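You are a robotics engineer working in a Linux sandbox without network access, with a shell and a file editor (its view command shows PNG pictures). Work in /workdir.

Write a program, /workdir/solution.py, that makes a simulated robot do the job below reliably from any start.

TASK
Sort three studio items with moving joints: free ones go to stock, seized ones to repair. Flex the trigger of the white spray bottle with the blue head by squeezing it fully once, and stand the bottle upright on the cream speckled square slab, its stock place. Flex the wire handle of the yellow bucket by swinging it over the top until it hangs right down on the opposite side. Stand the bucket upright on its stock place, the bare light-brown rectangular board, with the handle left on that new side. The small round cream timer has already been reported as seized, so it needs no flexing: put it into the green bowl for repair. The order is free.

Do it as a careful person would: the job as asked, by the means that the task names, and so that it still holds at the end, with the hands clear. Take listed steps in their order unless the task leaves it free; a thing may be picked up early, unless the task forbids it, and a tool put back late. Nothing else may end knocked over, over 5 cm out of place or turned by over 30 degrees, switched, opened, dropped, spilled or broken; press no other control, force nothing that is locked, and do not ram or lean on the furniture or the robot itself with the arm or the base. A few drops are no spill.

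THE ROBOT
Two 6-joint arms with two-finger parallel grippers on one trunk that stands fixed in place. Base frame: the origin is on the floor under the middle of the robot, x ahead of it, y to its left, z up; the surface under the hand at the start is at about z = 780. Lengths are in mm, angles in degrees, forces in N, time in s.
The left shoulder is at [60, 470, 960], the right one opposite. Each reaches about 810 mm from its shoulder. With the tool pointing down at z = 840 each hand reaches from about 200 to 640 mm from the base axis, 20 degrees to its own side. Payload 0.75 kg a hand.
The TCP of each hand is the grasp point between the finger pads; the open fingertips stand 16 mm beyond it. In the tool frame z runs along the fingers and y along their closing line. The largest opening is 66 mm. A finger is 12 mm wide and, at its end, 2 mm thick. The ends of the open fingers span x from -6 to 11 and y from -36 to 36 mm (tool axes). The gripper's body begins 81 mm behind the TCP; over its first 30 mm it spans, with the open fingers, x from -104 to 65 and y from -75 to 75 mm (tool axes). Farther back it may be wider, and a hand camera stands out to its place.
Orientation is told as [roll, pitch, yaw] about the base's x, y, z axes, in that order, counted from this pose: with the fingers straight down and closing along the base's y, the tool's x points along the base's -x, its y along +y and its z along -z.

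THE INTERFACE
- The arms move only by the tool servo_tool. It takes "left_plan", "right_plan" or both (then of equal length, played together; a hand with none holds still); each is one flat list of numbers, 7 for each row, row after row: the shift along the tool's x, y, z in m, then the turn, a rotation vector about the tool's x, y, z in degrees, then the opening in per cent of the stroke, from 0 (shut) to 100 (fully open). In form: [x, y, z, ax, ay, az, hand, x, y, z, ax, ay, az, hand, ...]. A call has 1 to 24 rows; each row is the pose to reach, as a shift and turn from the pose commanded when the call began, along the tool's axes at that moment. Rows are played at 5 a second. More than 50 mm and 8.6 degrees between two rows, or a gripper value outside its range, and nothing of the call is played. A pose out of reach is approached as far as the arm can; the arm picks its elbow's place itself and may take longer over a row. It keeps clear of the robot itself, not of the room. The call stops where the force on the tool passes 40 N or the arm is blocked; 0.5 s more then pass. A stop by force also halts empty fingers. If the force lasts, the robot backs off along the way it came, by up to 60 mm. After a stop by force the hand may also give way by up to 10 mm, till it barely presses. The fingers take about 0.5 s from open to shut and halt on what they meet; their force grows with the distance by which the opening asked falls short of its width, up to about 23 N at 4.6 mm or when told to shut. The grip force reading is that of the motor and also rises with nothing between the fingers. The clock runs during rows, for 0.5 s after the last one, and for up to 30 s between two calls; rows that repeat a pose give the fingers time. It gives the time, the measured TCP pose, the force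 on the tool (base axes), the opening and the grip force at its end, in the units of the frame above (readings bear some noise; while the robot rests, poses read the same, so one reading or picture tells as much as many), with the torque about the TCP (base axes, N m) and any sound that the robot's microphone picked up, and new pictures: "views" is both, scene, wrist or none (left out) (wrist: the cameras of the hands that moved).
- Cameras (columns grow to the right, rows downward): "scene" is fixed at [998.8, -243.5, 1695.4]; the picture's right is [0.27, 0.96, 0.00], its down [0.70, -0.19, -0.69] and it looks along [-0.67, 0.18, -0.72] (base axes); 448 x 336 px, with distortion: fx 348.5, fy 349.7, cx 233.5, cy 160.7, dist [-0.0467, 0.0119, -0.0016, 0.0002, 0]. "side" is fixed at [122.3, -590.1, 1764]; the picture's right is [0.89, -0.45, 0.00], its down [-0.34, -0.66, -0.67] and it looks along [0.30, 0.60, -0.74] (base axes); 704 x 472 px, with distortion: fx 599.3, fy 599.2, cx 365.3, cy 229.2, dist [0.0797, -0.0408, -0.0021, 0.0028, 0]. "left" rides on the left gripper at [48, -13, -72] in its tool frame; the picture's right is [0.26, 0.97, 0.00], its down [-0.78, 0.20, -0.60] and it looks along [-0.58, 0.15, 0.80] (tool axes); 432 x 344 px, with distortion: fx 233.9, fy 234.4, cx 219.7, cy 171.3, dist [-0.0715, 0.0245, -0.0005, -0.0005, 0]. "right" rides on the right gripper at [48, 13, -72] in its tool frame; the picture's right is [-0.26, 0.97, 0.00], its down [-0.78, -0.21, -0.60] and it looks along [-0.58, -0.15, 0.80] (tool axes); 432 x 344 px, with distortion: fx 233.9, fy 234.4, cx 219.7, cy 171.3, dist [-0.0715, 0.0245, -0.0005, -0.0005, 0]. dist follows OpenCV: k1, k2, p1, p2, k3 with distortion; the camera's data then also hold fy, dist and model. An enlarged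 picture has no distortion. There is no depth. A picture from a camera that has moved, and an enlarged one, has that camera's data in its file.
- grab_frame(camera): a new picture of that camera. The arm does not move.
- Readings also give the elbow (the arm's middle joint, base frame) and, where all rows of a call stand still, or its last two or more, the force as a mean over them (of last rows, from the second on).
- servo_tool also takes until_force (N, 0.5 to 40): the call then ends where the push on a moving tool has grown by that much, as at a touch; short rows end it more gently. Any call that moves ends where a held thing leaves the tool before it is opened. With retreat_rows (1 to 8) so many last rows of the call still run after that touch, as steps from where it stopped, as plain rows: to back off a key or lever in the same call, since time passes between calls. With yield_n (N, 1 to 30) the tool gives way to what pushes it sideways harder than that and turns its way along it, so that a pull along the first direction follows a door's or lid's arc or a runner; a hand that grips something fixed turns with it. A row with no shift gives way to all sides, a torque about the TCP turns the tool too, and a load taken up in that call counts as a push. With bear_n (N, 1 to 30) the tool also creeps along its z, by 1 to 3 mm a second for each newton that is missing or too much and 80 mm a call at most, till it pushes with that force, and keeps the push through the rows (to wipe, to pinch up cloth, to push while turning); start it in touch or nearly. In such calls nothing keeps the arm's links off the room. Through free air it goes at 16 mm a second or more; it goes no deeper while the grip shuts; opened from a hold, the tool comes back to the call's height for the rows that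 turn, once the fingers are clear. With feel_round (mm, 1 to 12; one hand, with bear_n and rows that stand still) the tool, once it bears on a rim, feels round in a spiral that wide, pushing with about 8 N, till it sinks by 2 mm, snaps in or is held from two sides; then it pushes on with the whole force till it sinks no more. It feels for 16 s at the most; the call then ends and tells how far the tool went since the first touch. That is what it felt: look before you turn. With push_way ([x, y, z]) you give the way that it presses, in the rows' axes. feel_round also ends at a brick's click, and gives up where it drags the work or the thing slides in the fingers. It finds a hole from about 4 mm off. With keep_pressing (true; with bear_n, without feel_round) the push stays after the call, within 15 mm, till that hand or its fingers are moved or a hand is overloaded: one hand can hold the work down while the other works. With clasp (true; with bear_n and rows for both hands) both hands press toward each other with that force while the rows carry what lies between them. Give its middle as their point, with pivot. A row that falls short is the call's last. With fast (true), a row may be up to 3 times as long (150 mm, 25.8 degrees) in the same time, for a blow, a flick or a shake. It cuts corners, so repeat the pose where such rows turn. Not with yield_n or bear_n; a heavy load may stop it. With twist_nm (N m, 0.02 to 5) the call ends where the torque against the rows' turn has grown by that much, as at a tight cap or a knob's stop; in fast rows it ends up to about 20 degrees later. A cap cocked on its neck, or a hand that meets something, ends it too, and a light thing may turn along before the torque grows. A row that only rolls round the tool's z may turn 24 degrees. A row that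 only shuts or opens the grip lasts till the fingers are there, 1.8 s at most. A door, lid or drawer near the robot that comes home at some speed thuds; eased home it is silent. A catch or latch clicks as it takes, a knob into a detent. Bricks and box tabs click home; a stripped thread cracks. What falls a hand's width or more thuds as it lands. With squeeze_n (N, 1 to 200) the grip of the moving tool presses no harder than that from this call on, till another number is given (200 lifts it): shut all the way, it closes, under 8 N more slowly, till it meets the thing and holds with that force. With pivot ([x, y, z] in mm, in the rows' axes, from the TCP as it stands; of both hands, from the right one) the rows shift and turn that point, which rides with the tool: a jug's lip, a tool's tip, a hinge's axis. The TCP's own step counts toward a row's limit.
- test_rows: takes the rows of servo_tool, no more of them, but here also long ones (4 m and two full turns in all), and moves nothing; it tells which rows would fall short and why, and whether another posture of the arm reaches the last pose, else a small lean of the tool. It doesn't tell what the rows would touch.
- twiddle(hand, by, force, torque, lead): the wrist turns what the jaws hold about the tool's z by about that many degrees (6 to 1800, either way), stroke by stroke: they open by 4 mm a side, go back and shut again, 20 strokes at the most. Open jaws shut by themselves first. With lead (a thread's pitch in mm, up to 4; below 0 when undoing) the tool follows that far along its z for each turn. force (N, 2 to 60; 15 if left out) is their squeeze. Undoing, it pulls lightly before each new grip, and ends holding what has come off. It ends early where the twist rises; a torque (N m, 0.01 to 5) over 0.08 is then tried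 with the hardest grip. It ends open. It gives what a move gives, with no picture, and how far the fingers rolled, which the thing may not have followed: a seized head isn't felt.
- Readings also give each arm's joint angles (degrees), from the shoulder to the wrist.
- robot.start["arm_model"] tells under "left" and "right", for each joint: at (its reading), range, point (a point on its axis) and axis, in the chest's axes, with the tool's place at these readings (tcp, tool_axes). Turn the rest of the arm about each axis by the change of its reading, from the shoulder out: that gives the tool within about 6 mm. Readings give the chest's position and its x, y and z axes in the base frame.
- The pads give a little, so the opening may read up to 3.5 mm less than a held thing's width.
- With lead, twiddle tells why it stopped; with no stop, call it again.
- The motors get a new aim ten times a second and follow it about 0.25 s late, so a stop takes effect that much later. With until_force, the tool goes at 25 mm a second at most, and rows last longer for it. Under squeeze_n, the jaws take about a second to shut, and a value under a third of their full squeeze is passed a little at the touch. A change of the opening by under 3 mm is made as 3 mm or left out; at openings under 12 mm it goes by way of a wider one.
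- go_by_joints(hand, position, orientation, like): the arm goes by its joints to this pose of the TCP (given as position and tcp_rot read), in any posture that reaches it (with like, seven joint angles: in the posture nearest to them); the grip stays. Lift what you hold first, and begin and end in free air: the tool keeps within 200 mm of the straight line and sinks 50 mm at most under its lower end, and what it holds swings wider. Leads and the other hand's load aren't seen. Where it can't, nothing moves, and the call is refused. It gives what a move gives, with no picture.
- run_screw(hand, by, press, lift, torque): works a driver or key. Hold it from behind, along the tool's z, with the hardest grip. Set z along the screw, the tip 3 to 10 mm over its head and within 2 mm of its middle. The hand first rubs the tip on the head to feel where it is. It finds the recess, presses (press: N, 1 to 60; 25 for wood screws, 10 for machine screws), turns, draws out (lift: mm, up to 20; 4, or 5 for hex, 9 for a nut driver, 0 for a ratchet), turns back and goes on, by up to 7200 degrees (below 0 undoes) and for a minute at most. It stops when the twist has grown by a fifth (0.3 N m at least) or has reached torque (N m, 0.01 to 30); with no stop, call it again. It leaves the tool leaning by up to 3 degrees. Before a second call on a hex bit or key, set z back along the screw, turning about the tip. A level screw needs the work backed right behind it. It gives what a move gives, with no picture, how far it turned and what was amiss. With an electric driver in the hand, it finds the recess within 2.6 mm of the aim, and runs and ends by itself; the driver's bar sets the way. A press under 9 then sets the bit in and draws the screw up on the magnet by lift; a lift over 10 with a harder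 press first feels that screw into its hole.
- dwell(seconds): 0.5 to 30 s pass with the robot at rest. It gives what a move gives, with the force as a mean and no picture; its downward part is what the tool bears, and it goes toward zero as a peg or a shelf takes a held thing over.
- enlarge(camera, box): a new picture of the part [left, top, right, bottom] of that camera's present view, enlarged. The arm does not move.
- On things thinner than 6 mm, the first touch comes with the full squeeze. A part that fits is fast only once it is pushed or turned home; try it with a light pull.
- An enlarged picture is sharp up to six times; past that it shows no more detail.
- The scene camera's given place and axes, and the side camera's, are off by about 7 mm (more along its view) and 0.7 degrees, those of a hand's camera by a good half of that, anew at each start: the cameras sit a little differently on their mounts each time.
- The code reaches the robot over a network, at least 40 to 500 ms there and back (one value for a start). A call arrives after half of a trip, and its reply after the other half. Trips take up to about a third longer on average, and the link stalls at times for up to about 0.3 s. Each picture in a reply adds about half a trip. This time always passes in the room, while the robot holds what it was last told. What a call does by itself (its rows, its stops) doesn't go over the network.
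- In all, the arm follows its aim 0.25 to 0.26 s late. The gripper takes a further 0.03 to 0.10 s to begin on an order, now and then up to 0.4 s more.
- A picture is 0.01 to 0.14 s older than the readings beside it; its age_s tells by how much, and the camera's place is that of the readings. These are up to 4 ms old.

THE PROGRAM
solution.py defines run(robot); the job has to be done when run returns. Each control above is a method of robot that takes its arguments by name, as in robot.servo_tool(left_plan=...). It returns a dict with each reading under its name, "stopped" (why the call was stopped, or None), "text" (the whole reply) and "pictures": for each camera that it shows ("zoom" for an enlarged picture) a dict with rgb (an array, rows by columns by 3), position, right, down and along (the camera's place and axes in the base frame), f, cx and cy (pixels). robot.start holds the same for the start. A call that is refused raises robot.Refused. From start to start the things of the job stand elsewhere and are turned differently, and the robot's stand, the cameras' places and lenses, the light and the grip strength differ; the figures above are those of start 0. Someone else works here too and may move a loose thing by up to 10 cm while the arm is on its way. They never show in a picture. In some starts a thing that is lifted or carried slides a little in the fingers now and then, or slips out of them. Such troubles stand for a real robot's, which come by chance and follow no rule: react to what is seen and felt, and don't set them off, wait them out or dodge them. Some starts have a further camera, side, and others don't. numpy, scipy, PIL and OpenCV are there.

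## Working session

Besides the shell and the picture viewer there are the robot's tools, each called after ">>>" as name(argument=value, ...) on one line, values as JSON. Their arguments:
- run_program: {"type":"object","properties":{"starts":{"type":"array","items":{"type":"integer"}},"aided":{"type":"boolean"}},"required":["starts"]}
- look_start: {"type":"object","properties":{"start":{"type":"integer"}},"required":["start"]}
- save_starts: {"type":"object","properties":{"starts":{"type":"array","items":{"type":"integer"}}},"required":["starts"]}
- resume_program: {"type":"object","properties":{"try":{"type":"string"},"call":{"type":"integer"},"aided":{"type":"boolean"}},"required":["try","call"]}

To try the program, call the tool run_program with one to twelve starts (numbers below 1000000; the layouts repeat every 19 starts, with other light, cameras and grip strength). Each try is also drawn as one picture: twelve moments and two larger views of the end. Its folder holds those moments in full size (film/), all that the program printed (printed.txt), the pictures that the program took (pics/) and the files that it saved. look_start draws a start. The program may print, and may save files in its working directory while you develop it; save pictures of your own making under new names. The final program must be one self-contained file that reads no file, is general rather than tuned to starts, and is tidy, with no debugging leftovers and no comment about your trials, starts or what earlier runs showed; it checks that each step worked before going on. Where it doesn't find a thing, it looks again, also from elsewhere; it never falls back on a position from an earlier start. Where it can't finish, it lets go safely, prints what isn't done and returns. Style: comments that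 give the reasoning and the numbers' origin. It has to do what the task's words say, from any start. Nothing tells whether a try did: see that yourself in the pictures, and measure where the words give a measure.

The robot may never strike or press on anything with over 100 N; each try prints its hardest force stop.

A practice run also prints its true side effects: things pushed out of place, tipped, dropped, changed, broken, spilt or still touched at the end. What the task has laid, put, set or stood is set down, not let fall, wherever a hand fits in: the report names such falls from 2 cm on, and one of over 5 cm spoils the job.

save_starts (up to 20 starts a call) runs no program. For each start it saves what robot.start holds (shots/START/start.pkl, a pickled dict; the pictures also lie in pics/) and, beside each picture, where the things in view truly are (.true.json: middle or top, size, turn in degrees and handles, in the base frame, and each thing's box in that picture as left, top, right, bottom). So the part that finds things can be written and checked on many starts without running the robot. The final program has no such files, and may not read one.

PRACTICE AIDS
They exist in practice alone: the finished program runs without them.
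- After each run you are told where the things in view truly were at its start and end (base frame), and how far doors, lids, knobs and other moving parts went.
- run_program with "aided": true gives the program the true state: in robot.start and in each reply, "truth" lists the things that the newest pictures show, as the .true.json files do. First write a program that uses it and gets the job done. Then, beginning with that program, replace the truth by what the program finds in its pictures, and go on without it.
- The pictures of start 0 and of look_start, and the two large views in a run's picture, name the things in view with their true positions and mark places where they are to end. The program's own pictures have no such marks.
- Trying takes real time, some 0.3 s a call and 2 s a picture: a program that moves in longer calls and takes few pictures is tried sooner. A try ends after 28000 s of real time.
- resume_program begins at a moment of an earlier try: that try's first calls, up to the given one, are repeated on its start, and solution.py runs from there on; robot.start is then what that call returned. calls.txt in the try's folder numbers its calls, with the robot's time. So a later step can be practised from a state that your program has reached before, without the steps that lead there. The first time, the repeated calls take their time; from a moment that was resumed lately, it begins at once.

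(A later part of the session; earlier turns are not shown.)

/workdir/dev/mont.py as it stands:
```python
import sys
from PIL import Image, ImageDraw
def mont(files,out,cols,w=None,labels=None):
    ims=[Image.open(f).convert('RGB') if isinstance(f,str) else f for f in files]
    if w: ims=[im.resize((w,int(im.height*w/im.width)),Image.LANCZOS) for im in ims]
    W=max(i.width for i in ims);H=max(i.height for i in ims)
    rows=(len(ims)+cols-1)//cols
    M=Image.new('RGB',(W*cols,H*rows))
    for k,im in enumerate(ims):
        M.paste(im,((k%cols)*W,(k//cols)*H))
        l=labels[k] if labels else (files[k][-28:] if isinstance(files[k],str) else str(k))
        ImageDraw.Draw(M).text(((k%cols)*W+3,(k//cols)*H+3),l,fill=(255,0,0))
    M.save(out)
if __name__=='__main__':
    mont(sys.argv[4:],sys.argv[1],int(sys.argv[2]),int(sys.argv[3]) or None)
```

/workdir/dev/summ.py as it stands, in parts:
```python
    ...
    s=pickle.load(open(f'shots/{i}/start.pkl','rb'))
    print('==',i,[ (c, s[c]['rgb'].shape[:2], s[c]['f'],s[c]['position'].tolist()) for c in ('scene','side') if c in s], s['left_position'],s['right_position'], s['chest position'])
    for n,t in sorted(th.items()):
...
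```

>>> run_program(starts=[4], aided=true)

```text
start 4: the program ran to its end; ended at 2 s after 8 calls; force stops 0; side effects: none; picture: runs/002_start4/film.png
truly, at the start (base frame, mm): kitchen timer middle [393.0, 163.0, 797.0], turned -102.0 degrees; scrap bowl middle [353.0, 393.0, 806.0], turned -71.0 degrees; reclaim bucket handle middle [347.0, -290.0, 1018.0], turned to 93.0 degrees (shut 93.0, open -93.0); trigger of the water sprayer middle [570.0, 42.0, 939.0], turned to -0.0 degrees (shut 0.0, open 22.0); water sprayer middle [570.0, 13.0, 882.0], turned -90.0 degrees; kiln shelf middle [545.0, 250.0, 785.0], turned -4.0 degrees; reclaim bucket middle [480.0, -290.0, 912.0], turned -90.0 degrees; spare board middle [400.0, -30.0, 783.0], turned -90.0 degrees
truly, at the end (base frame, mm): kitchen timer middle [393.0, 163.0, 797.0], turned -102.0 degrees; scrap bowl middle [353.0, 393.0, 806.0], turned -71.0 degrees; reclaim bucket handle middle [347.0, -290.0, 1018.0], turned to 93.0 degrees (shut 93.0, open -93.0); trigger of the water sprayer middle [570.0, 42.0, 939.0], turned to -0.0 degrees (shut 0.0, open 22.0); water sprayer middle [570.0, 13.0, 882.0], turned -90.0 degrees; kiln shelf middle [545.0, 250.0, 785.0], turned -4.0 degrees; reclaim bucket middle [480.0, -290.0, 912.0], turned -90.0 degrees; spare board middle [400.0, -30.0, 783.0], turned -90.0 degrees
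truly, parts that move: reclaim bucket handle turns from 93 (shut) to -93 (open) degrees: 93 at the start, 93 to 93 on the way, 93 at the end; trigger of the water sprayer turns from 0 (shut) to 22 (open) degrees: -0 at the start, -0 to -0 on the way, -0 at the end
, 'right': array([ 0.692 , -0.7219,  0.    ]), 'down': array([-0.4611, -0.442 , -0.7695]), 'along': array([ 0.5555,  0.5325, -0.6387]), 'f': 1523.4, 'cx': 147.5, 'cy': 150.9, 'age_s': 0.029} 3.55 times; it has an f, cx and cy of its own ['stopped', 'text', '3.55 times; it has an f, cx and cy of its own', 'truth', 'pictures']
scene reclaim bucket [237, 140, 424, 327] (333, 448, 3) {'position': array([-130.4, -573. , 1655.3]), 'right': array([ 0.692 , -0.7219,  0.    ]), 'down': array([-0.4611, -0.442 , -0.7695]), 'along': array([ 0.5555,  0.5325, -0.6387]), 'f': 755.0, 'cx': 50.7, 'cy': 36.2, 'age_s': 0.025} 1.76 times; it has an f, cx and cy of its own ['stopped', 'text', '1.76 times; it has an f, cx and cy of its own', 'truth', 'pictures']
scene reclaim bucket handle [252, 189, 346, 283] (333, 448, 3) {'position': array([-130.4, -573. , 1655.3]), 'right': array([ 0.692 , -0.7219,  0.    ]), 'down': array([-0.4611, -0.442 , -0.7695]), 'along': array([ 0.5555,  0.5325, -0.6387]), 'f': 1509.4, 'cx': -7.7, 'cy': -99.1, 'age_s': 0.022} 3.51 times; it has an f, cx and cy of its own ['stopped', 'text', '3.51 times; it has an f, cx and cy of its own', 'truth', 'pictures']
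side kitchen timer [457, 219, 521, 284] (474, 704, 3) {'position': array([ 937.3, -492.2, 1654.8]), 'right': array([0.5278, 0.8494, 0.    ]), 'down': array([ 0.5934, -0.3687, -0.7154]), 'along': array([-0.6077,  0.3776, -0.6987]), 'f': 3960.6, 'cx': -545.7, 'cy': 74.0, 'age_s': 0.044} 7.31 times; it has an f, cx and cy of its own ['stopped', 'text', '7.31 times; it has an f, cx and cy of its own', 'truth', 'pictures']
side water sprayer [425, 239, 572, 387] (474, 704, 3) {'position': array([ 937.3, -492.2, 1654.8]), 'right': array([0.5278, 0.8494, 0.    ]), 'down': array([ 0.5934, -0.3687, -0.7154]), 'along': array([-0.6077,  0.3776, -0.6987]), 'f': 1745.8, 'cx': -71.8, 'cy': -31.7, 'age_s': 0.028} 3.22 times; it has an f, cx and cy of its own ['stopped', 'text', '3.22 times; it has an f, cx and cy of its own', 'truth', 'pictures']
refused 474 is not a number from 0 to 472
side reclaim bucket handle [223, 192, 334, 303] (474, 704, 3) {'position': array([ 937.3, -492.2, 1654.8]), 'right': array([0.5278, 0.8494, 0.    ]), 'down': array([ 0.5934, -0.3687, -0.7154]), 'along': array([-0.6077,  0.3776, -0.6987]), 'f': 2312.8, 'cx': 721.4, 'cy': 158.6, 'age_s': 0.047} 4.27 times; it has an f, cx and cy of its own ['stopped', 'text', '4.27 times; it has an f, cx and cy of its own', 'truth', 'pictures']
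```

```bash
cd /workdir; ls runs/002_start4 runs/002_start4/pics; head -c 1200 runs/002_start4/printed.txt; cat runs/002_start4/calls.txt; python3 dev/mont.py dev/m.png 3 600 runs/002_start4/pics/*zoom*.png
```

```text
runs/002_start4:
calls.txt
film
film.png
pics
printed.txt
solution.py

runs/002_start4/pics:
000_left.json
000_left.png
000_right.json
000_right.png
000_scene.json
000_scene.png
000_side.json
000_side.png
001_zoom.json
001_zoom.png
002_zoom.json
002_zoom.png
003_zoom.json
003_zoom.png
004_zoom.json
004_zoom.png
005_zoom.json
005_zoom.png
006_zoom.json
006_zoom.png
007_zoom.json
007_zoom.png
<class 'list'> [{'name': 'kitchen timer', 'centre': [393.0, 163.0, 797.0], 'size': [62.0, 62.0, 34.0], 'yaw': -102.0, 'tilt': 0, 'foot_top_z': [780.0, 814.0]}, {'name': 'scrap bowl', 'centre': [353.0, 393.0, 806.0], 'size': [130.0, 127.0, 51.0], 'yaw': -71.0, 'tilt': 0, 'foot_top_z': [780.0, 831.0]}, {'name': 'reclaim bucket handle', 'centre': [347.0, -290.0, 1018.0], 'handles': [[334.0, -290.0, 1017.0]], 'moves': 'turns', 'axis': [0.0, -1.0, 0.0], 'pivot': [480.0, -290.0, 1025.0], 'now': 93.0, 'shut_open': [93.0, -93.0]}, {'name': 'trigger of the water sprayer', 'centre': [570.0, 42.0, 939.0], 'handles': [[
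/workdir/runs/002_start4 ['.link', 'solution.py', 'printed.txt', 'pics'] True
scene kitchen timer [150, 169, 198, 217] (333, 448, 3) {'position': array([-130.4, -573. , 1655.3]), 'right': array([ 0.692 , -0.7219,  0.    ]), 'down': array([-0.4611, -0.442 , -0.7695]), 'along': array([ 0.5555,  0.5325, -0.6387]), 'f': 2975.3, 'cx': 636.6, 'cy': -57.1, 'age_s': 0.045} 6.92 times; it has an f, cx and cy of its own ['stopped', 'text', '6.92 times; it has an f, cx and cy of its own', 'truth', 'pictures']
scene water sprayer [208, 118, 302, 212] (333, 448, 3) {'position': array([-130.1 0.1 s enlarge
2 0.4 s enlarge
3 0.6 s enlarge
4 0.8 s enlarge
5 1.1 s enlarge
6 1.3 s enlarge
7 1.8 s enlarge
```

View /workdir/dev/m.png

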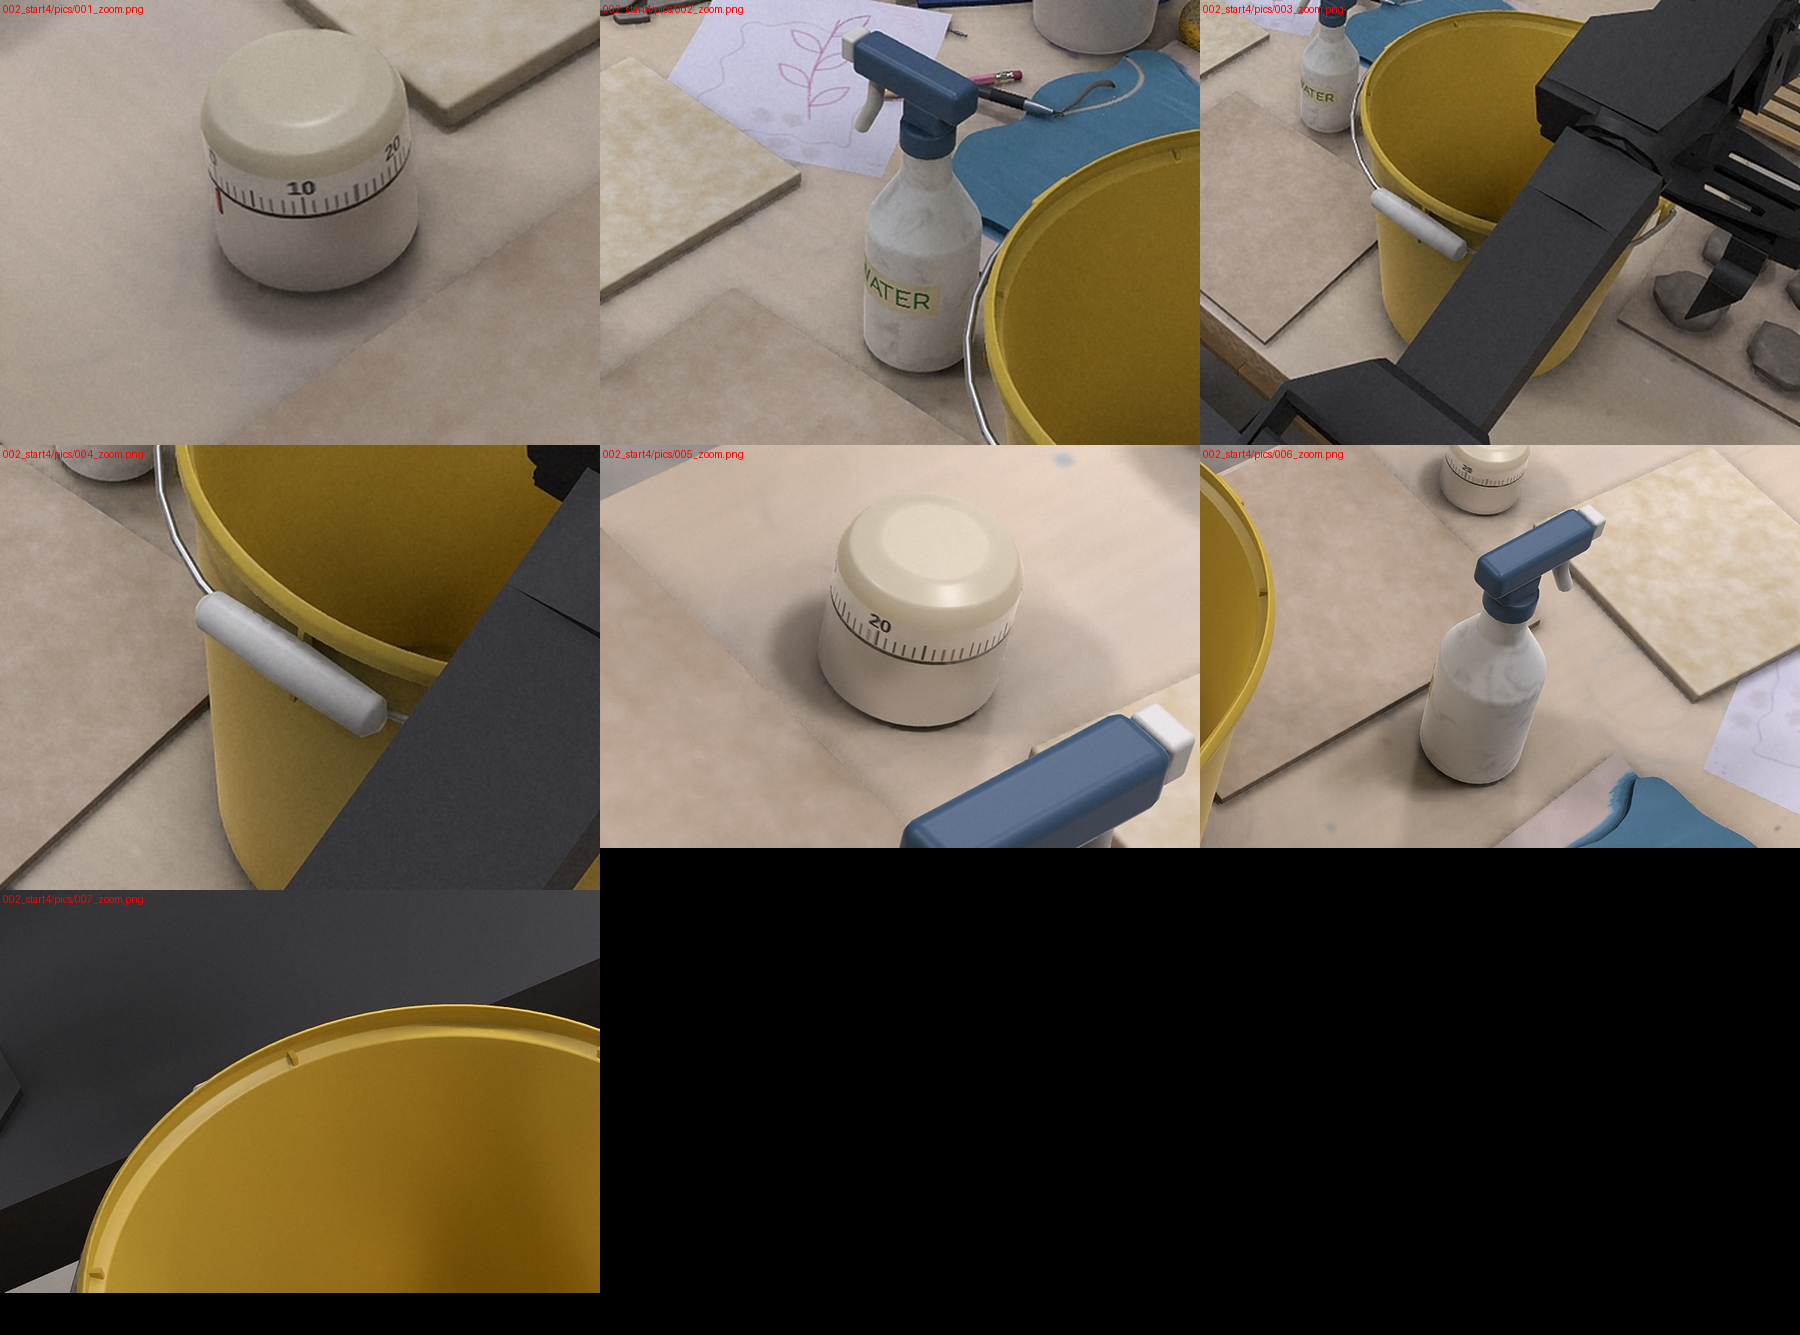

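```bash
cd /workdir; cat > dev/kin.py <<'E'
import numpy as np
from scipy.spatial.transform import Rotation as Rot
DOWN=np.diag([-1.,1.,-1.])
def rx(a): return Rot.from_euler('x',a,degrees=True).as_matrix()
def ry(a): return Rot.from_euler('y',a,degrees=True).as_matrix()
def rz(a): return Rot.from_euler('z',a,degrees=True).as_matrix()
def rot_of(rpy): return Rot.from_euler('xyz',rpy,degrees=True).as_matrix()@DOWN
def rpy_of(R): return Rot.from_matrix(R@DOWN).as_euler('xyz',degrees=True)
def rv(R): return Rot.from_matrix(R).as_rotvec(degrees=True)
def vr(v): return Rot.from_rotvec(v,degrees=True).as_matrix()
def aim(az,dip,roll=0.):
    "tool pointing along azimuth az, dip below the horizontal; roll about tool z"
    return rz(az)@ry(dip-90)@DOWN@rz(roll)
SH={'left':np.array([60.,470,960]),'right':np.array([60.,-470,960])}
SG={'left':-1,'right':1}
L1,L2,L3,A0=305.94,300.,199.8,11.31
LIM=np.array([[-175,175],[-104,70],[2,178],[-175,175],[-105,126],[-175,175.]])
def fk(hand,q):
    "q: six angles"
    s=SG[hand]
    Z=rz(s*q[0])
    el=SH[hand]+Z@ry(q[1]+A0)@[0,0,L1]
    F=Z@ry(q[1]+q[2])
    wr=el+F@[0,0,L2]
    R=F@rz(s*q[3])@ry(q[4])@rz(s*q[5])
    return wr+R[:,2]*L3,R,el,wr
def ik(hand,p,R):
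    s=SG[hand]
    w=p-R[:,2]*L3-SH[hand]
    d=np.linalg.norm(w)
    if d>=L1+L2: return []
    az=np.degrees(np.arctan2(w[1],w[0])); r=np.hypot(w[0],w[1])
    b=np.degrees(np.arccos(np.clip((d*d-L1*L1-L2*L2)/(2*L1*L2),-1,1)))
    a=np.degrees(np.arctan2(r,w[2]))-np.degrees(np.arctan2(L2*np.sin(np.radians(b)),L1+L2*np.cos(np.radians(b))))
    q2=a-A0; q3=b+A0
    M=(rz(az)@ry(q2+q3)).T@R
    out=[]
    for sg in (1,-1):
        q5=sg*np.degrees(np.arccos(np.clip(M[2,2],-1,1)))
        q4=np.degrees(np.arctan2(sg*M[1,2],sg*M[0,2])); q6=np.degrees(np.arctan2(sg*M[2,1],-sg*M[2,0]))
        q=np.array([s*az,q2,q3,s*q4,q5,s*q6])
        if np.all(q>=LIM[:,0]) and np.all(q<=LIM[:,1]): out.append(q)
    return out
def six(j): return np.array([j[0],j[1],j[3],j[4],j[5],j[6]],float)
def seven(q): return [float(v) for v in (q[0],q[1],0,q[2],q[3],q[4],q[5])]
if __name__=='__main__':
    import pickle
    np.set_printoptions(precision=2,suppress=True)
    for i in (0,5):
        s=pickle.load(open(f'/workdir/shots/{i}/start.pkl','rb'))
        for h in SH:
            q=six(s['arm_model'][h]['at']); p,R,el,wr=fk(h,q)
            print(p-s[h+'_position'],rpy_of(R)-s[h+'_tcp_rot'],el-s[h+'_elbow'],ik(h,p,R)[0]-q)
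E
python3 dev/kin.py
cat > dev/probe.py <<'E'
import numpy as np, pickle, time
from kin import *
np.set_printoptions(precision=1,suppress=True,linewidth=160)
class P:
    def __init__(s,robot):
        s.r=robot; s.o=dict(robot.start); s.log=[]; s.grip={'left':100,'right':100}
        s.cmd={h:s.pose(h) for h in SH}
        s.th={t['name']:t for t in robot.start.get('truth',[])}
    def take(s,o,tag=''):
        for k,v in o.items():
            if k!='pictures': s.o[k]=v
        for t in o.get('truth',[]) or []: s.th[t['name']]=t
        s.log.append((tag,o)); return o
    def pose(s,h): return np.array(s.o[h+'_position']),rot_of(s.o[h+'_tcp_rot'])
    def q(s,h): return six(s.o[h+'_joint angles'])
    def joints(s,h,p,R,like=None):
        p=np.array(p,float)
        sol=ik(h,p,R)
        if not sol: print('no ik',p); return
        ref=s.q(h) if like is None else like
        q=min(sol,key=lambda q:np.abs(q-ref).sum())
        t=s.o['time']
        o=s.take(s.r.go_by_joints(hand=h,position=list(map(float,p)),orientation=list(map(float,rpy_of(R))),like=seven(q)),'joints')
        s.cmd[h]=(p,R); s.rep(h,'joints',t,o); print('   wanted q',q)
    def rep(s,h,tag,t,o):
        p,R=s.pose(h); cp,cR=s.cmd[h]
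        print(tag,h,'dt %.1f'%(s.o['time']-t),'p',p,'err',p-cp,rv(R@cR.T),'q',s.q(h),'F',s.o[h+'_wrist_force'],'gap',s.o[h+'_finger_gap'],s.o[h+'_finger_force'],o['stopped'] or '')
    def path(s,h,poses,grips=None,**kw):
        t=s.o['time']
        for i in range(0,len(poses),24):
            cp,cR=s.cmd[h]; rows=[]
            for k,(p,R) in enumerate(poses[i:i+24]):
                if grips is not None: s.grip[h]=grips[i+k]
                rows+=list(cR.T@(p-cp)/1000)+list(rv(cR.T@R))+[s.grip[h]]
            kw.setdefault('views','none')
            o=s.take(s.r.servo_tool(**{h+'_plan':[float(v) for v in rows]},**kw),'servo')
            s.cmd[h]=(p,R)
            if o['stopped']:
                s.rep(h,'STOP',t,o); s.cmd[h]=s.pose(h); return o
        s.rep(h,'line',t,o); return o
    def line(s,h,p,R=None,step=25,astep=6,grip=None,hold=1,**kw):
        cp,cR=s.cmd[h]; R=cR if R is None else R; p=np.array(p,float)
        w=rv(cR.T@R); n=int(max(1,np.ceil(np.linalg.norm(p-cp)/step),np.ceil(np.linalg.norm(w)/astep)))
        poses=[(cp+(p-cp)*k/n,cR@vr(w*k/n)) for k in range(1,n+1)]+[(p,R)]*hold
        grips=None if grip is None else [s.grip[h]+(grip-s.grip[h])*min(1,(k+1)/n) for k in range(len(poses))]
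        return s.path(h,poses,grips,**kw)
    def look(s,cam,tag=''):
        o=s.take(s.r.grab_frame(camera=cam),'look '+cam+' '+tag); o['state']={k:v for k,v in s.o.items() if k!='pictures'}; return o['pictures'][cam]
    def zoom(s,cam,X,r,tag=''):
        p=s.r.start['pictures'][cam]
        pp=dict(p)
        if cam in SH:
            for tg,o in s.log[::-1]:
                if cam in o.get('pictures',{}): pp=o['pictures'][cam]; break
        d=np.array(X,float)-pp['position']; z=d@pp['along']
        u,v=pp['cx']+pp['f']*(d@pp['right'])/z, pp['cy']+pp['f']*(d@pp['down'])/z; hh=r*pp['f']/z
        H,W=p['rgb'].shape[:2]
        box=[int(np.clip(u-hh,0,W-10)),int(np.clip(v-hh,0,H-10)),int(np.clip(u+hh,10,W)),int(np.clip(v+hh,10,H))]
        o=s.take(s.r.enlarge(camera=cam,box=box),'zoom '+cam+' '+tag); o['state']={k:v for k,v in s.o.items() if k!='pictures'}; return o['pictures']['zoom']
    def save(s): pickle.dump(s.log,open('log.pkl','wb'))
E
cat > solution.py <<'E'
import sys; sys.path.insert(0,'/workdir/dev')
from probe import *
def run(robot):
    s=P(robot)
    try:
        c=np.array(s.th['water sprayer']['centre']); ax=c+[0,-13,0]
        h='left'
        s.line(h,[400,300,1050],aim(-20,80)); s.look(h); print(s.log[-2][1]['text'])
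        s.line(h,[400,200,1000],aim(-20,70)); s.look(h)
        s.joints(h,[ax[0]-110,ax[1]+15,960],aim(0,20)); s.look(h); print(s.log[-2][1]['text'])
        s.line(h,[ax[0]-60,ax[1]+15,945],aim(0,10)); s.look(h); s.zoom(h,ax+[0,15,60],65)
        s.zoom('scene',ax+[-30,15,60],120);s.zoom('side',ax+[-30,15,60],120)
        s.line(h,[ax[0]-150,ax[1]+15,985],aim(0,30)); s.look(h); s.zoom(h,ax+[0,15,60],65); s.zoom(h,ax+[0,15,0],125)
        s.line(h,[ax[0]-150,ax[1]+15,985],grip=0,hold=4); s.look(h)
        h='right'
        b=np.array(s.th['reclaim bucket handle']['handles'][0])
        s.line(h,[250,-400,1120],aim(10,60)); s.look(h)
        s.joints(h,b+[-60,0,45],aim(10,35)); s.look(h); s.zoom(h,b,70)
        s.zoom('scene',b,150);s.zoom('side',b,150)
    finally: s.save()
E
```

```text
[0.39 0.12 0.07] [ 0.01  0.05 -0.08] [ 0.74 -0.    0.12] [-0. -0. -0. -0.  0. -0.]
[ 0.66 -0.11  0.24] [0.02 0.06 0.05] [ 0.63  0.04 -0.11] [-0.  0. -0.  0.  0. -0.]
[ 0.47 -0.09  0.05] [ 0.05  0.   -0.08] [0.79 0.09 0.1 ] [-0.  0. -0. -0.  0. -0.]
[0.35 0.14 0.32] [-0.03  0.    0.06] [ 0.43 -0.18 -0.12] [-0. -0.  0. -0. -0. -0.]
```

>>> run_program(starts=[0], aided=true)

```text
start 0: the program ran to its end; ended at 22 s after 24 calls; force stops 0; side effects: none; picture: runs/003_start0/film.png
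truly, at the start (base frame, mm): kitchen timer middle [304.0, 220.0, 797.0], turned 9.0 degrees; scrap bowl middle [324.0, 389.0, 806.0], turned 92.0 degrees; reclaim bucket handle middle [347.0, -240.0, 1018.0], turned to 93.0 degrees (shut 93.0, open -93.0); trigger of the water sprayer middle [570.0, 92.0, 939.0], turned to -0.0 degrees (shut 0.0, open 22.0); water sprayer middle [570.0, 63.0, 882.0], turned -90.0 degrees; kiln shelf middle [531.0, 311.0, 785.0], turned -85.0 degrees; reclaim bucket middle [480.0, -240.0, 912.0], turned -90.0 degrees; spare board middle [400.0, 20.0, 783.0], turned -90.0 degrees; dial middle [304.0, 220.0, 828.0], turned to 0.0 degrees (shut 0.0, open 355.0)
truly, at the end (base frame, mm): kitchen timer middle [304.0, 220.0, 797.0], turned 9.0 degrees; scrap bowl middle [324.0, 389.0, 806.0], turned 92.0 degrees; reclaim bucket handle middle [347.0, -240.0, 1018.0], turned to 93.0 degrees (shut 93.0, open -93.0); trigger of the water sprayer middle [570.0, 92.0, 939.0], turned to -0.0 degrees (shut 0.0, open 22.0); water sprayer middle [570.0, 63.0, 882.0], turned -90.0 degrees; kiln shelf middle [531.0, 311.0, 785.0], turned -85.0 degrees; reclaim bucket middle [480.0, -240.0, 912.0], turned -90.0 degrees; spare board middle [400.0, 20.0, 783.0], turned -90.0 degrees; dial middle [304.0, 220.0, 828.0], turned to 0.0 degrees (shut 0.0, open 355.0); clay slab middle [778.0, 4.0, 796.0], turned -90.0 degrees; ware board middle [777.0, -8.0, 783.0], turned -90.0 degrees; sgraffito tool middle [773.0, 174.0, 794.0], turned -80.0 degrees; paper pattern middle [720.0, 290.0, 781.0], its own corners [[591.0, 327.0, 780.0], [668.0, 169.0, 780.0], [839.0, 252.0, 786.0], [777.0, 380.0, 787.0]], 100% lying open; pencil middle [772.0, 201.0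, 784.0], turned -33.0 degrees; pat of clay middle [603.0, -400.0, 800.0], turned -90.0 degrees
truly, parts that move: reclaim bucket handle turns from 93 (shut) to -93 (open) degrees: 93 at the start, 93 to 93 on the way, 93 at the end; trigger of the water sprayer turns from 0 (shut) to 22 (open) degrees: -0 at the start, -0 to -0 on the way, -0 at the end; dial turns from 0 (shut) to 355 (open) degrees: 0 at the start, 0 to 0 on the way, 0 at the end
orce: [-10.1, 6.0, -4.3]
left_moment: [0.13, 0.44, -0.02]
left_finger_gap: 66.0
left_finger_force: 0.1
left_joint angles: [27.0, -3.0, 0.0, 96.2, -1.3, 77.3, 7.3]
left_elbow: [99.0, 449.8, 1263.0]
right_position: [300.1, -470.5, 1158.6]
right_tcp_rot: [-0.2, 0.3, 0.1]
right_wrist_force: [0.4, -1.7, -1.3]
right_moment: [0.07, -0.24, 0.05]
right_finger_gap: 66.0
right_finger_force: 0.1
right_joint angles: [0.0, -19.3, 0.0, 90.7, -0.2, 109.0, -0.2]
right_elbow: [17.0, -470.0, 1263.1]
left joints allow a turn about the tool's z of: [180.0, -160.0]
chest position: [0.0, -0.0, 960.1]
chest axes: [[1.0, 0.0, 0.0], [0.0, 1.0, 0.0], [0.0, 0.0, 1.0]]
line left dt 2.3 p [ 401.1  201.7 1002.2] err [1.1 1.7 2.2] [ 0.4  0.1 -0.1] q [41.6  3.5 99.1 -8.7 59.3 24.7] F [2.0, -0.1, 5.1] gap 66.0 0.1 
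joints left dt 2.7 p [458.6  69.4 951.3] err [-1.4  4.4 -8.7] [0.9 1.1 0.4] q [ 62.2  30.8  92.5 -85.2  56.5 115.7] F [-7.5, 13.7, 1.6] gap 66.0 0.0 
   wanted q [ 62.3  30.4  91.9 -86.1  56.5 116.1]
time: 7.6
left_position: [458.6, 69.4, 951.3]
left_tcp_rot: [2.5, -68.9, -1.9]
left_wrist_force: [-7.5, 13.7, 1.6]
left_moment: [0.05, -0.01, 0.27]
left_finger_gap: 66.0
left_finger_force: 0.0
left_joint angles: [62.2, 30.8, 0.0, 92.5, -85.2, 56.5, 115.7]
left_elbow: [154.9, 289.2, 1187.0]
right_position: [300.0, -470.4, 1158.6]
right_tcp_rot: [-0.2, 0.4, 0.1]
right_wrist_force: [-1.1, -0.2, -0.9]
right_moment: [0.06, -0.19, 0.04]
right_finger_gap: 66.0
right_finger_force: 0.0
right_joint angles: [0.0, -19.3, 0.0, 90.7, -0.2, 109.0, -0.2]
right_elbow: [17.0, -470.0, 1263.1]
chest position: [0.0, -0.0, 960.1]
chest axes: [[1.0, 0.0, 0.0], [0.0, 1.0, 0.0], [0.0, 0.0, 1.0]]
line left dt 1.9 p [507.   66.8 934.5] err [ -3.    1.8 -10.5] [ 1.   1.1 -0.5] q [  58.    39.1   88.2 -101.2   57.7  126.3] F [-7.8, 12.7, 3.6] gap 66.0 0.1 
line left dt 2.9 p [420.7  64.1 963.7] err [  0.7  -0.9 -21.3] [2.  1.2 0.1] q [ 65.1  25.9  91.2 -68.7  57.2 101.6] F [7.7, -14.9, -5.7] gap 66.0 0.1 
line left dt 3.0 p [420.3  64.7 964.9] err [  0.3  -0.3 -20.1] [ 1.9  1.3 -0. ] q [ 65.1  25.6  91.3 -68.5  57.2 101.5] F [6.7, -11.0, -4.2] gap 0.0 16.6 
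line right dt 2.6 p [ 251.4 -399.3 1119. ] err [ 1.4  0.7 -1. ] [-0.4  0.3  0.2] q [ 30.  -47.1 120.6 -10.1  78.7  19.2] F [6.3, 4.0, 7.9] gap 66.0 0.1 
joints right dt 2.3 p [ 274.2 -242.  1061.7] err [ 0.2 -2.  -0.3] [-0.1  0.5 -0.7] q [ 75.  -26.6 131.5 -57.3  61.8  88.5] F [-0.3, -0.6, 5.1] gap 66.0 0.1 
   wanted q [ 75.3 -26.7 131.8 -58.   61.3  88.9]
```

```bash
cd /workdir; ls runs/003_start0/pics/*.png | wc -l; python3 dev/mont.py dev/m.png 4 448 $(ls runs/003_start0/pics/*.png | tail -n +5)
```

```text
20
```

View /workdir/dev/m.png

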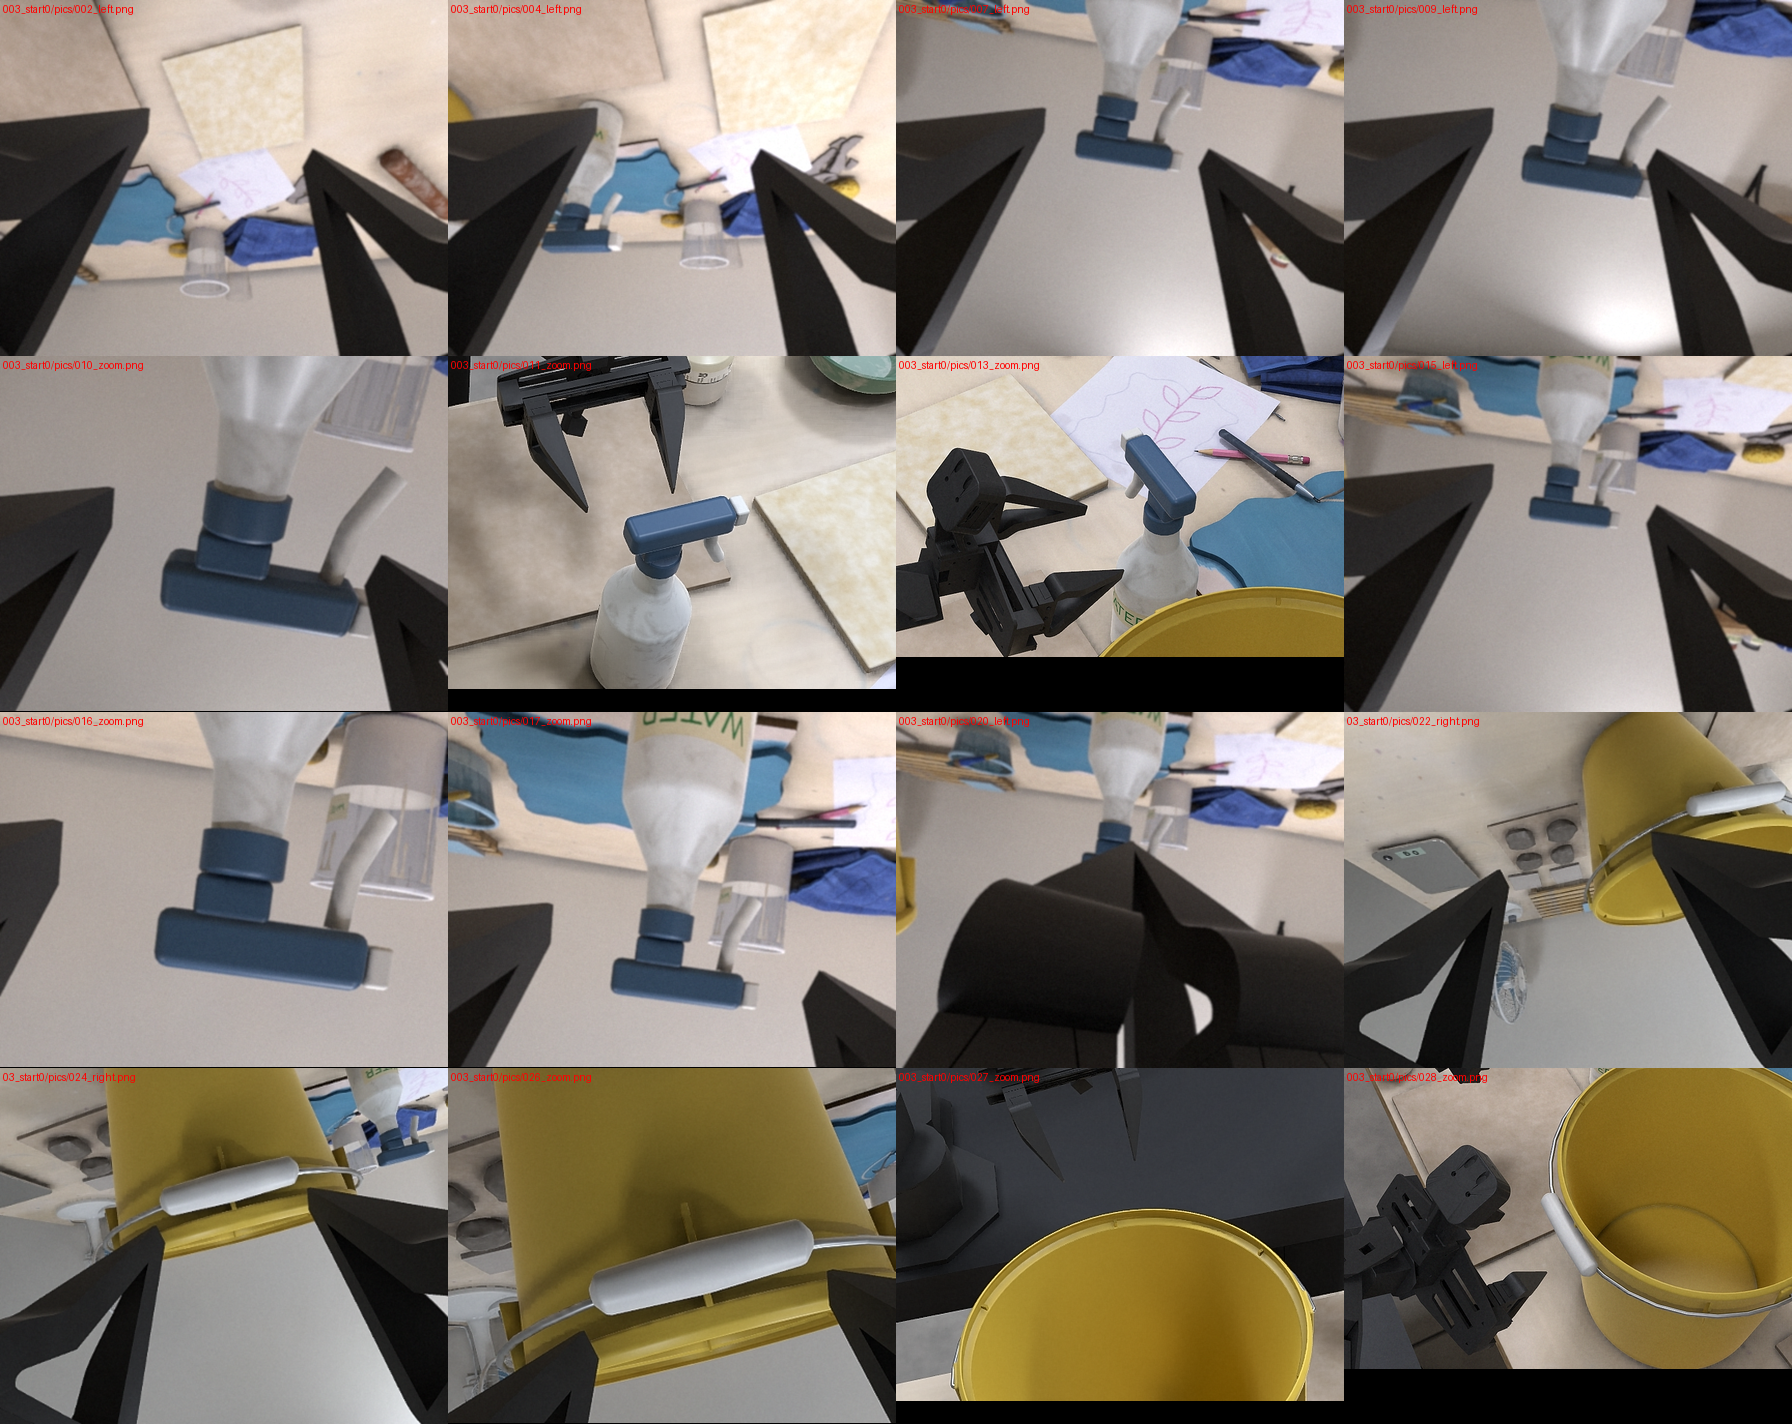

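```bash
cd /workdir; cat > dev/cam.py <<'E'
import numpy as np, cv2, json
from PIL import Image
from kin import *
def load(path):
    p=json.load(open(path.replace('.png','.json')))
    p={k:(np.array(v) if isinstance(v,list) else v) for k,v in p.items()}
    p['rgb']=np.array(Image.open(path).convert('RGB')); return p
def axes(p): return np.stack([p['right'],p['down'],p['along']],1)
def proj(p,X):
    d=(np.asarray(X,float)-p['position'])@axes(p)
    x,y=d[...,0]/d[...,2],d[...,1]/d[...,2]
    if 'dist' in p:
        k1,k2,p1,p2,k3=p['dist']; r2=x*x+y*y; k=1+k1*r2+k2*r2*r2+k3*r2**3
        x,y=x*k+2*p1*x*y+p2*(r2+2*x*x), y*k+p1*(r2+2*y*y)+2*p2*x*y
    return np.stack([p['cx']+p['f']*x,p['cy']+p.get('fy',p['f'])*y],-1)
def ray(p,uv):
    uv=np.asarray(uv,float)
    x0,y0=(uv[...,0]-p['cx'])/p['f'],(uv[...,1]-p['cy'])/p.get('fy',p['f']); x,y=x0,y0
    if 'dist' in p:
        k1,k2,p1,p2,k3=p['dist']
        for _ in range(12):
            r2=x*x+y*y; k=1+k1*r2+k2*r2*r2+k3*r2**3
            x,y=(x0-2*p1*x*y-p2*(r2+2*x*x))/k,(y0-p1*(r2+2*y*y)-2*p2*x*y)/k
    d=np.stack([x,y,np.ones_like(x)],-1)@axes(p).T
    return d/np.linalg.norm(d,axis=-1,keepdims=True)
def rectify(p,O,U,V,ur,vr_,s,grid=10,lab=True):
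    u=np.arange(ur[0],ur[1],1/s); v=np.arange(vr_[1],vr_[0],-1/s)
    X=np.array(O,float)+u[None,:,None]*np.array(U,float)+v[:,None,None]*np.array(V,float)
    m=proj(p,X).astype(np.float32)
    im=cv2.remap(p['rgb'],m[...,0],m[...,1],cv2.INTER_CUBIC)
    if grid:
        ov=im.copy()
        for a in range(int(np.ceil(ur[0]/grid))*grid,int(ur[1]),grid):
            x=int(round((a-ur[0])*s)); cv2.line(ov,(x,0),(x,len(v)),(255,0,0),1); cv2.putText(im,str(a),(x+2,12),0,.35,(255,255,0))
        for a in range(int(np.ceil(vr_[0]/grid))*grid,int(vr_[1]),grid):
            y=int(round((vr_[1]-a)*s)); cv2.line(ov,(0,y),(len(u),y),(255,0,0),1); cv2.putText(im,str(a),(2,y-2),0,.35,(255,255,0))
        im=cv2.addWeighted(im,.7,ov,.3,0)
    return im
E
cd dev; python3 -c "
from cam import *
from mont import mont
ims=[]
for n in ('010_zoom','016_zoom','011_zoom'):
    p=load('../runs/003_start0/pics/%s.png'%n); print(p['position'],p['f'],p['cx'],p['cy'],p['rgb'].shape)
    ims.append(Image.fromarray(rectify(p,[570,50,0],[0,1,0],[0,0,1],(-45,85),(880,1010),4.5)))
mont(ims,'m.png',3)
"
```

```text
[426.3  55.4 900.5] 380.5 234.0 237.4 (343, 432, 3)
[333.1  51.8 959.9] 607.1 257.7 281.0 (343, 432, 3)
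[ 998.8 -243.5 1695.4] 1237.0 -14.0 -29.3 (333, 448, 3)
```

View /workdir/dev/m.png

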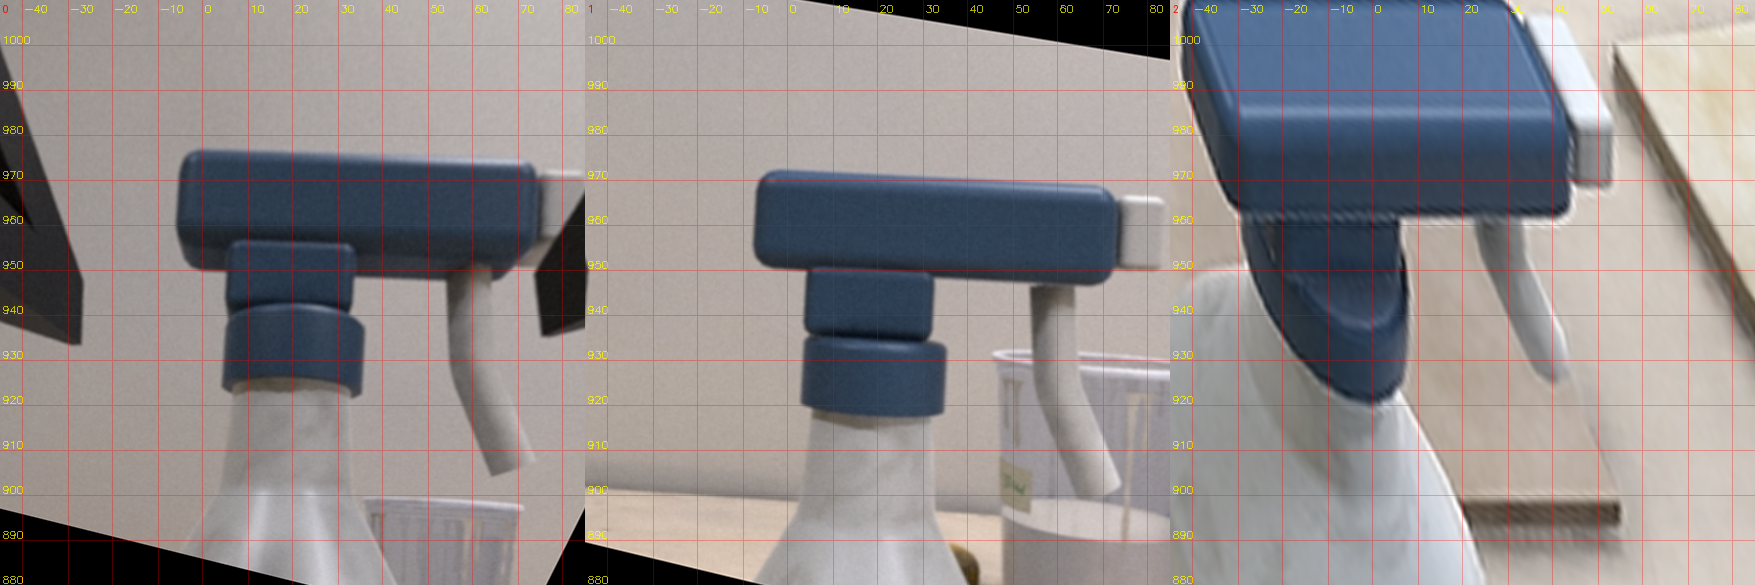

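```bash
cd /workdir; cat > solution.py <<'E'
import sys; sys.path.insert(0,'/workdir/dev')
from probe import *
import io,contextlib
def run(robot):
    s=P(robot)
    with open('full.txt','w') as f, contextlib.redirect_stdout(f):
      try:
        th=dict(s.th)
        for cam in ('scene','side'):
            s.zoom(cam,th['kitchen timer']['centre'],70,'timer')
            s.zoom(cam,th['scrap bowl']['centre'],100,'bowl')
            s.zoom(cam,th['reclaim bucket']['centre'],230,'bucket')
            s.zoom(cam,th['water sprayer']['centre'],130,'sprayer')
        for h,sg in (('left',1),('right',-1)):
            s.line(h,[420,sg*620,1000],aim(sg*20,90))
            for g in (100,60,30,0):
                s.line(h,s.cmd[h][0],grip=g,hold=3)
                o=s.take(robot.enlarge(camera=h,box=[108,50,324,222]),'finger '+h); o['state']={k:v for k,v in s.o.items() if k!='pictures'}
            s.line(h,[300,sg*470,1160],aim(0,90),grip=100)
        b=np.array(th['spare board']['centre']); k=np.array(th['kiln shelf']['centre'])
        m=(b+k)/2
        h='left'
        for p,az,dip in (([m[0]-40,m[1]+40,1150],-30,110),([m[0]-40,m[1]+40,1100],0,95),([m[0]-40,m[1]+40,1100],-60,95),([k[0]-30,k[1],1000],-20,100),([k[0]-60,k[1],900],-20,80),([k[0]-60,k[1],960],-20,60),([k[0]-100,k[1]+60,1060],-30,70)):
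            if ik(h,np.array(p,float),aim(az,dip)):
                s.line(h,p,aim(az,dip),hold=2); s.look(h,'cal')
        t=np.array(th['kitchen timer']['centre'])
        for z in (1000,920,875):
            s.line(h,[t[0],t[1],z],aim(-30,90),hold=2); s.look(h,'timer')
        s.zoom(h,t,50,'timer')
        s.line(h,[t[0],t[1],1000]); s.line(h,[300,470,1160],aim(0,90))
      finally: s.save()
E
```

```text
(no output)
```

>>> run_program(starts=[3,7], aided=true)

```text
start 3: the program ran to its end; ended at 55 s after 49 calls; force stops 0; side effects: none; picture: runs/004_start3/film.png
truly, at the start (base frame, mm): kitchen timer middle [402.0, 219.0, 797.0], turned 73.0 degrees; scrap bowl middle [354.0, 460.0, 806.0], turned 117.0 degrees; reclaim bucket handle middle [347.0, -240.0, 1018.0], turned to 93.0 degrees (shut 93.0, open -93.0); trigger of the water sprayer middle [570.0, 92.0, 939.0], turned to -0.0 degrees (shut 0.0, open 22.0); water sprayer middle [570.0, 63.0, 882.0], turned -90.0 degrees; kiln shelf middle [553.0, 335.0, 785.0], turned -97.0 degrees; reclaim bucket middle [480.0, -240.0, 912.0], turned -90.0 degrees; spare board middle [400.0, 20.0, 783.0], turned -90.0 degrees; dial middle [402.0, 219.0, 828.0], turned to 0.0 degrees (shut 0.0, open 355.0)
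truly, at the end (base frame, mm): kitchen timer middle [347.0, 301.0, 797.0], turned 73.0 degrees; scrap bowl middle [354.0, 460.0, 806.0], turned 117.0 degrees; reclaim bucket handle middle [347.0, -240.0, 1018.0], turned to 93.0 degrees (shut 93.0, open -93.0); trigger of the water sprayer middle [570.0, 92.0, 939.0], turned to -0.0 degrees (shut 0.0, open 22.0); water sprayer middle [570.0, 63.0, 882.0], turned -90.0 degrees; kiln shelf middle [553.0, 335.0, 785.0], turned -97.0 degrees; reclaim bucket middle [480.0, -240.0, 912.0], turned -90.0 degrees; spare board middle [400.0, 20.0, 783.0], turned -90.0 degrees; dial middle [347.0, 301.0, 828.0], turned to 0.0 degrees (shut 0.0, open 355.0)
truly, parts that move: reclaim bucket handle turns from 93 (shut) to -93 (open) degrees: 93 at the start, 93 to 93 on the way, 93 at the end; trigger of the water sprayer turns from 0 (shut) to 22 (open) degrees: -0 at the start, -0 to -0 on the way, -0 at the end; dial turns from 0 (shut) to 355 (open) degrees: 0 at the start, 0 to 0 on the way, 0 at the end; head of the banding wheel turns from 0 (shut) to 360 (open) degrees: -0 at the start, -0 to -0 on the way, -0 at the end; scale tare button slides from 0 (shut) to 2 (open) mm: -0 at the start, -0 to -0 on the way, -0 at the end

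start 7: the program ran to its end; ended at 54 s after 43 calls; force stops 0; side effects: none; picture: runs/004_start7/film.png
truly, at the start (base frame, mm): kitchen timer middle [390.0, 110.0, 797.0], turned -169.0 degrees; scrap bowl middle [387.0, 283.0, 806.0], turned 55.0 degrees; reclaim bucket handle middle [397.0, -340.0, 1018.0], turned to 93.0 degrees (shut 93.0, open -93.0); trigger of the water sprayer middle [624.0, -41.0, 939.0], turned to -0.0 degrees (shut 0.0, open 22.0); water sprayer middle [624.0, -70.0, 882.0], turned -90.0 degrees; kiln shelf middle [605.0, 189.0, 785.0], turned 8.0 degrees; reclaim bucket middle [530.0, -340.0, 912.0], turned -90.0 degrees; spare board middle [450.0, -80.0, 783.0], turned -90.0 degrees
truly, at the end (base frame, mm): kitchen timer middle [390.0, 110.0, 797.0], turned -169.0 degrees; scrap bowl middle [387.0, 283.0, 806.0], turned 55.0 degrees; reclaim bucket handle middle [397.0, -340.0, 1018.0], turned to 93.0 degrees (shut 93.0, open -93.0); trigger of the water sprayer middle [624.0, -41.0, 939.0], turned to -0.0 degrees (shut 0.0, open 22.0); water sprayer middle [624.0, -70.0, 882.0], turned -90.0 degrees; kiln shelf middle [605.0, 189.0, 785.0], turned 8.0 degrees; reclaim bucket middle [530.0, -340.0, 912.0], turned -90.0 degrees; spare board middle [450.0, -80.0, 783.0], turned -90.0 degrees
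truly, parts that move: reclaim bucket handle turns from 93 (shut) to -93 (open) degrees: 93 at the start, 93 to 93 on the way, 93 at the end; trigger of the water sprayer turns from 0 (shut) to 22 (open) degrees: -0 at the start, -0 to -0 on the way, -0 at the end; head of the banding wheel turns from 0 (shut) to 360 (open) degrees: -0 at the start, -0 to -0 on the way, -0 at the end; left table drawer slides from 0 (shut) to 330 (open) mm: 0 at the start, 0 to 0 on the way, 0 at the end; dial turns from 0 (shut) to 355 (open) degrees: 0 at the start, 0 to 0 on the way, 0 at the end
```

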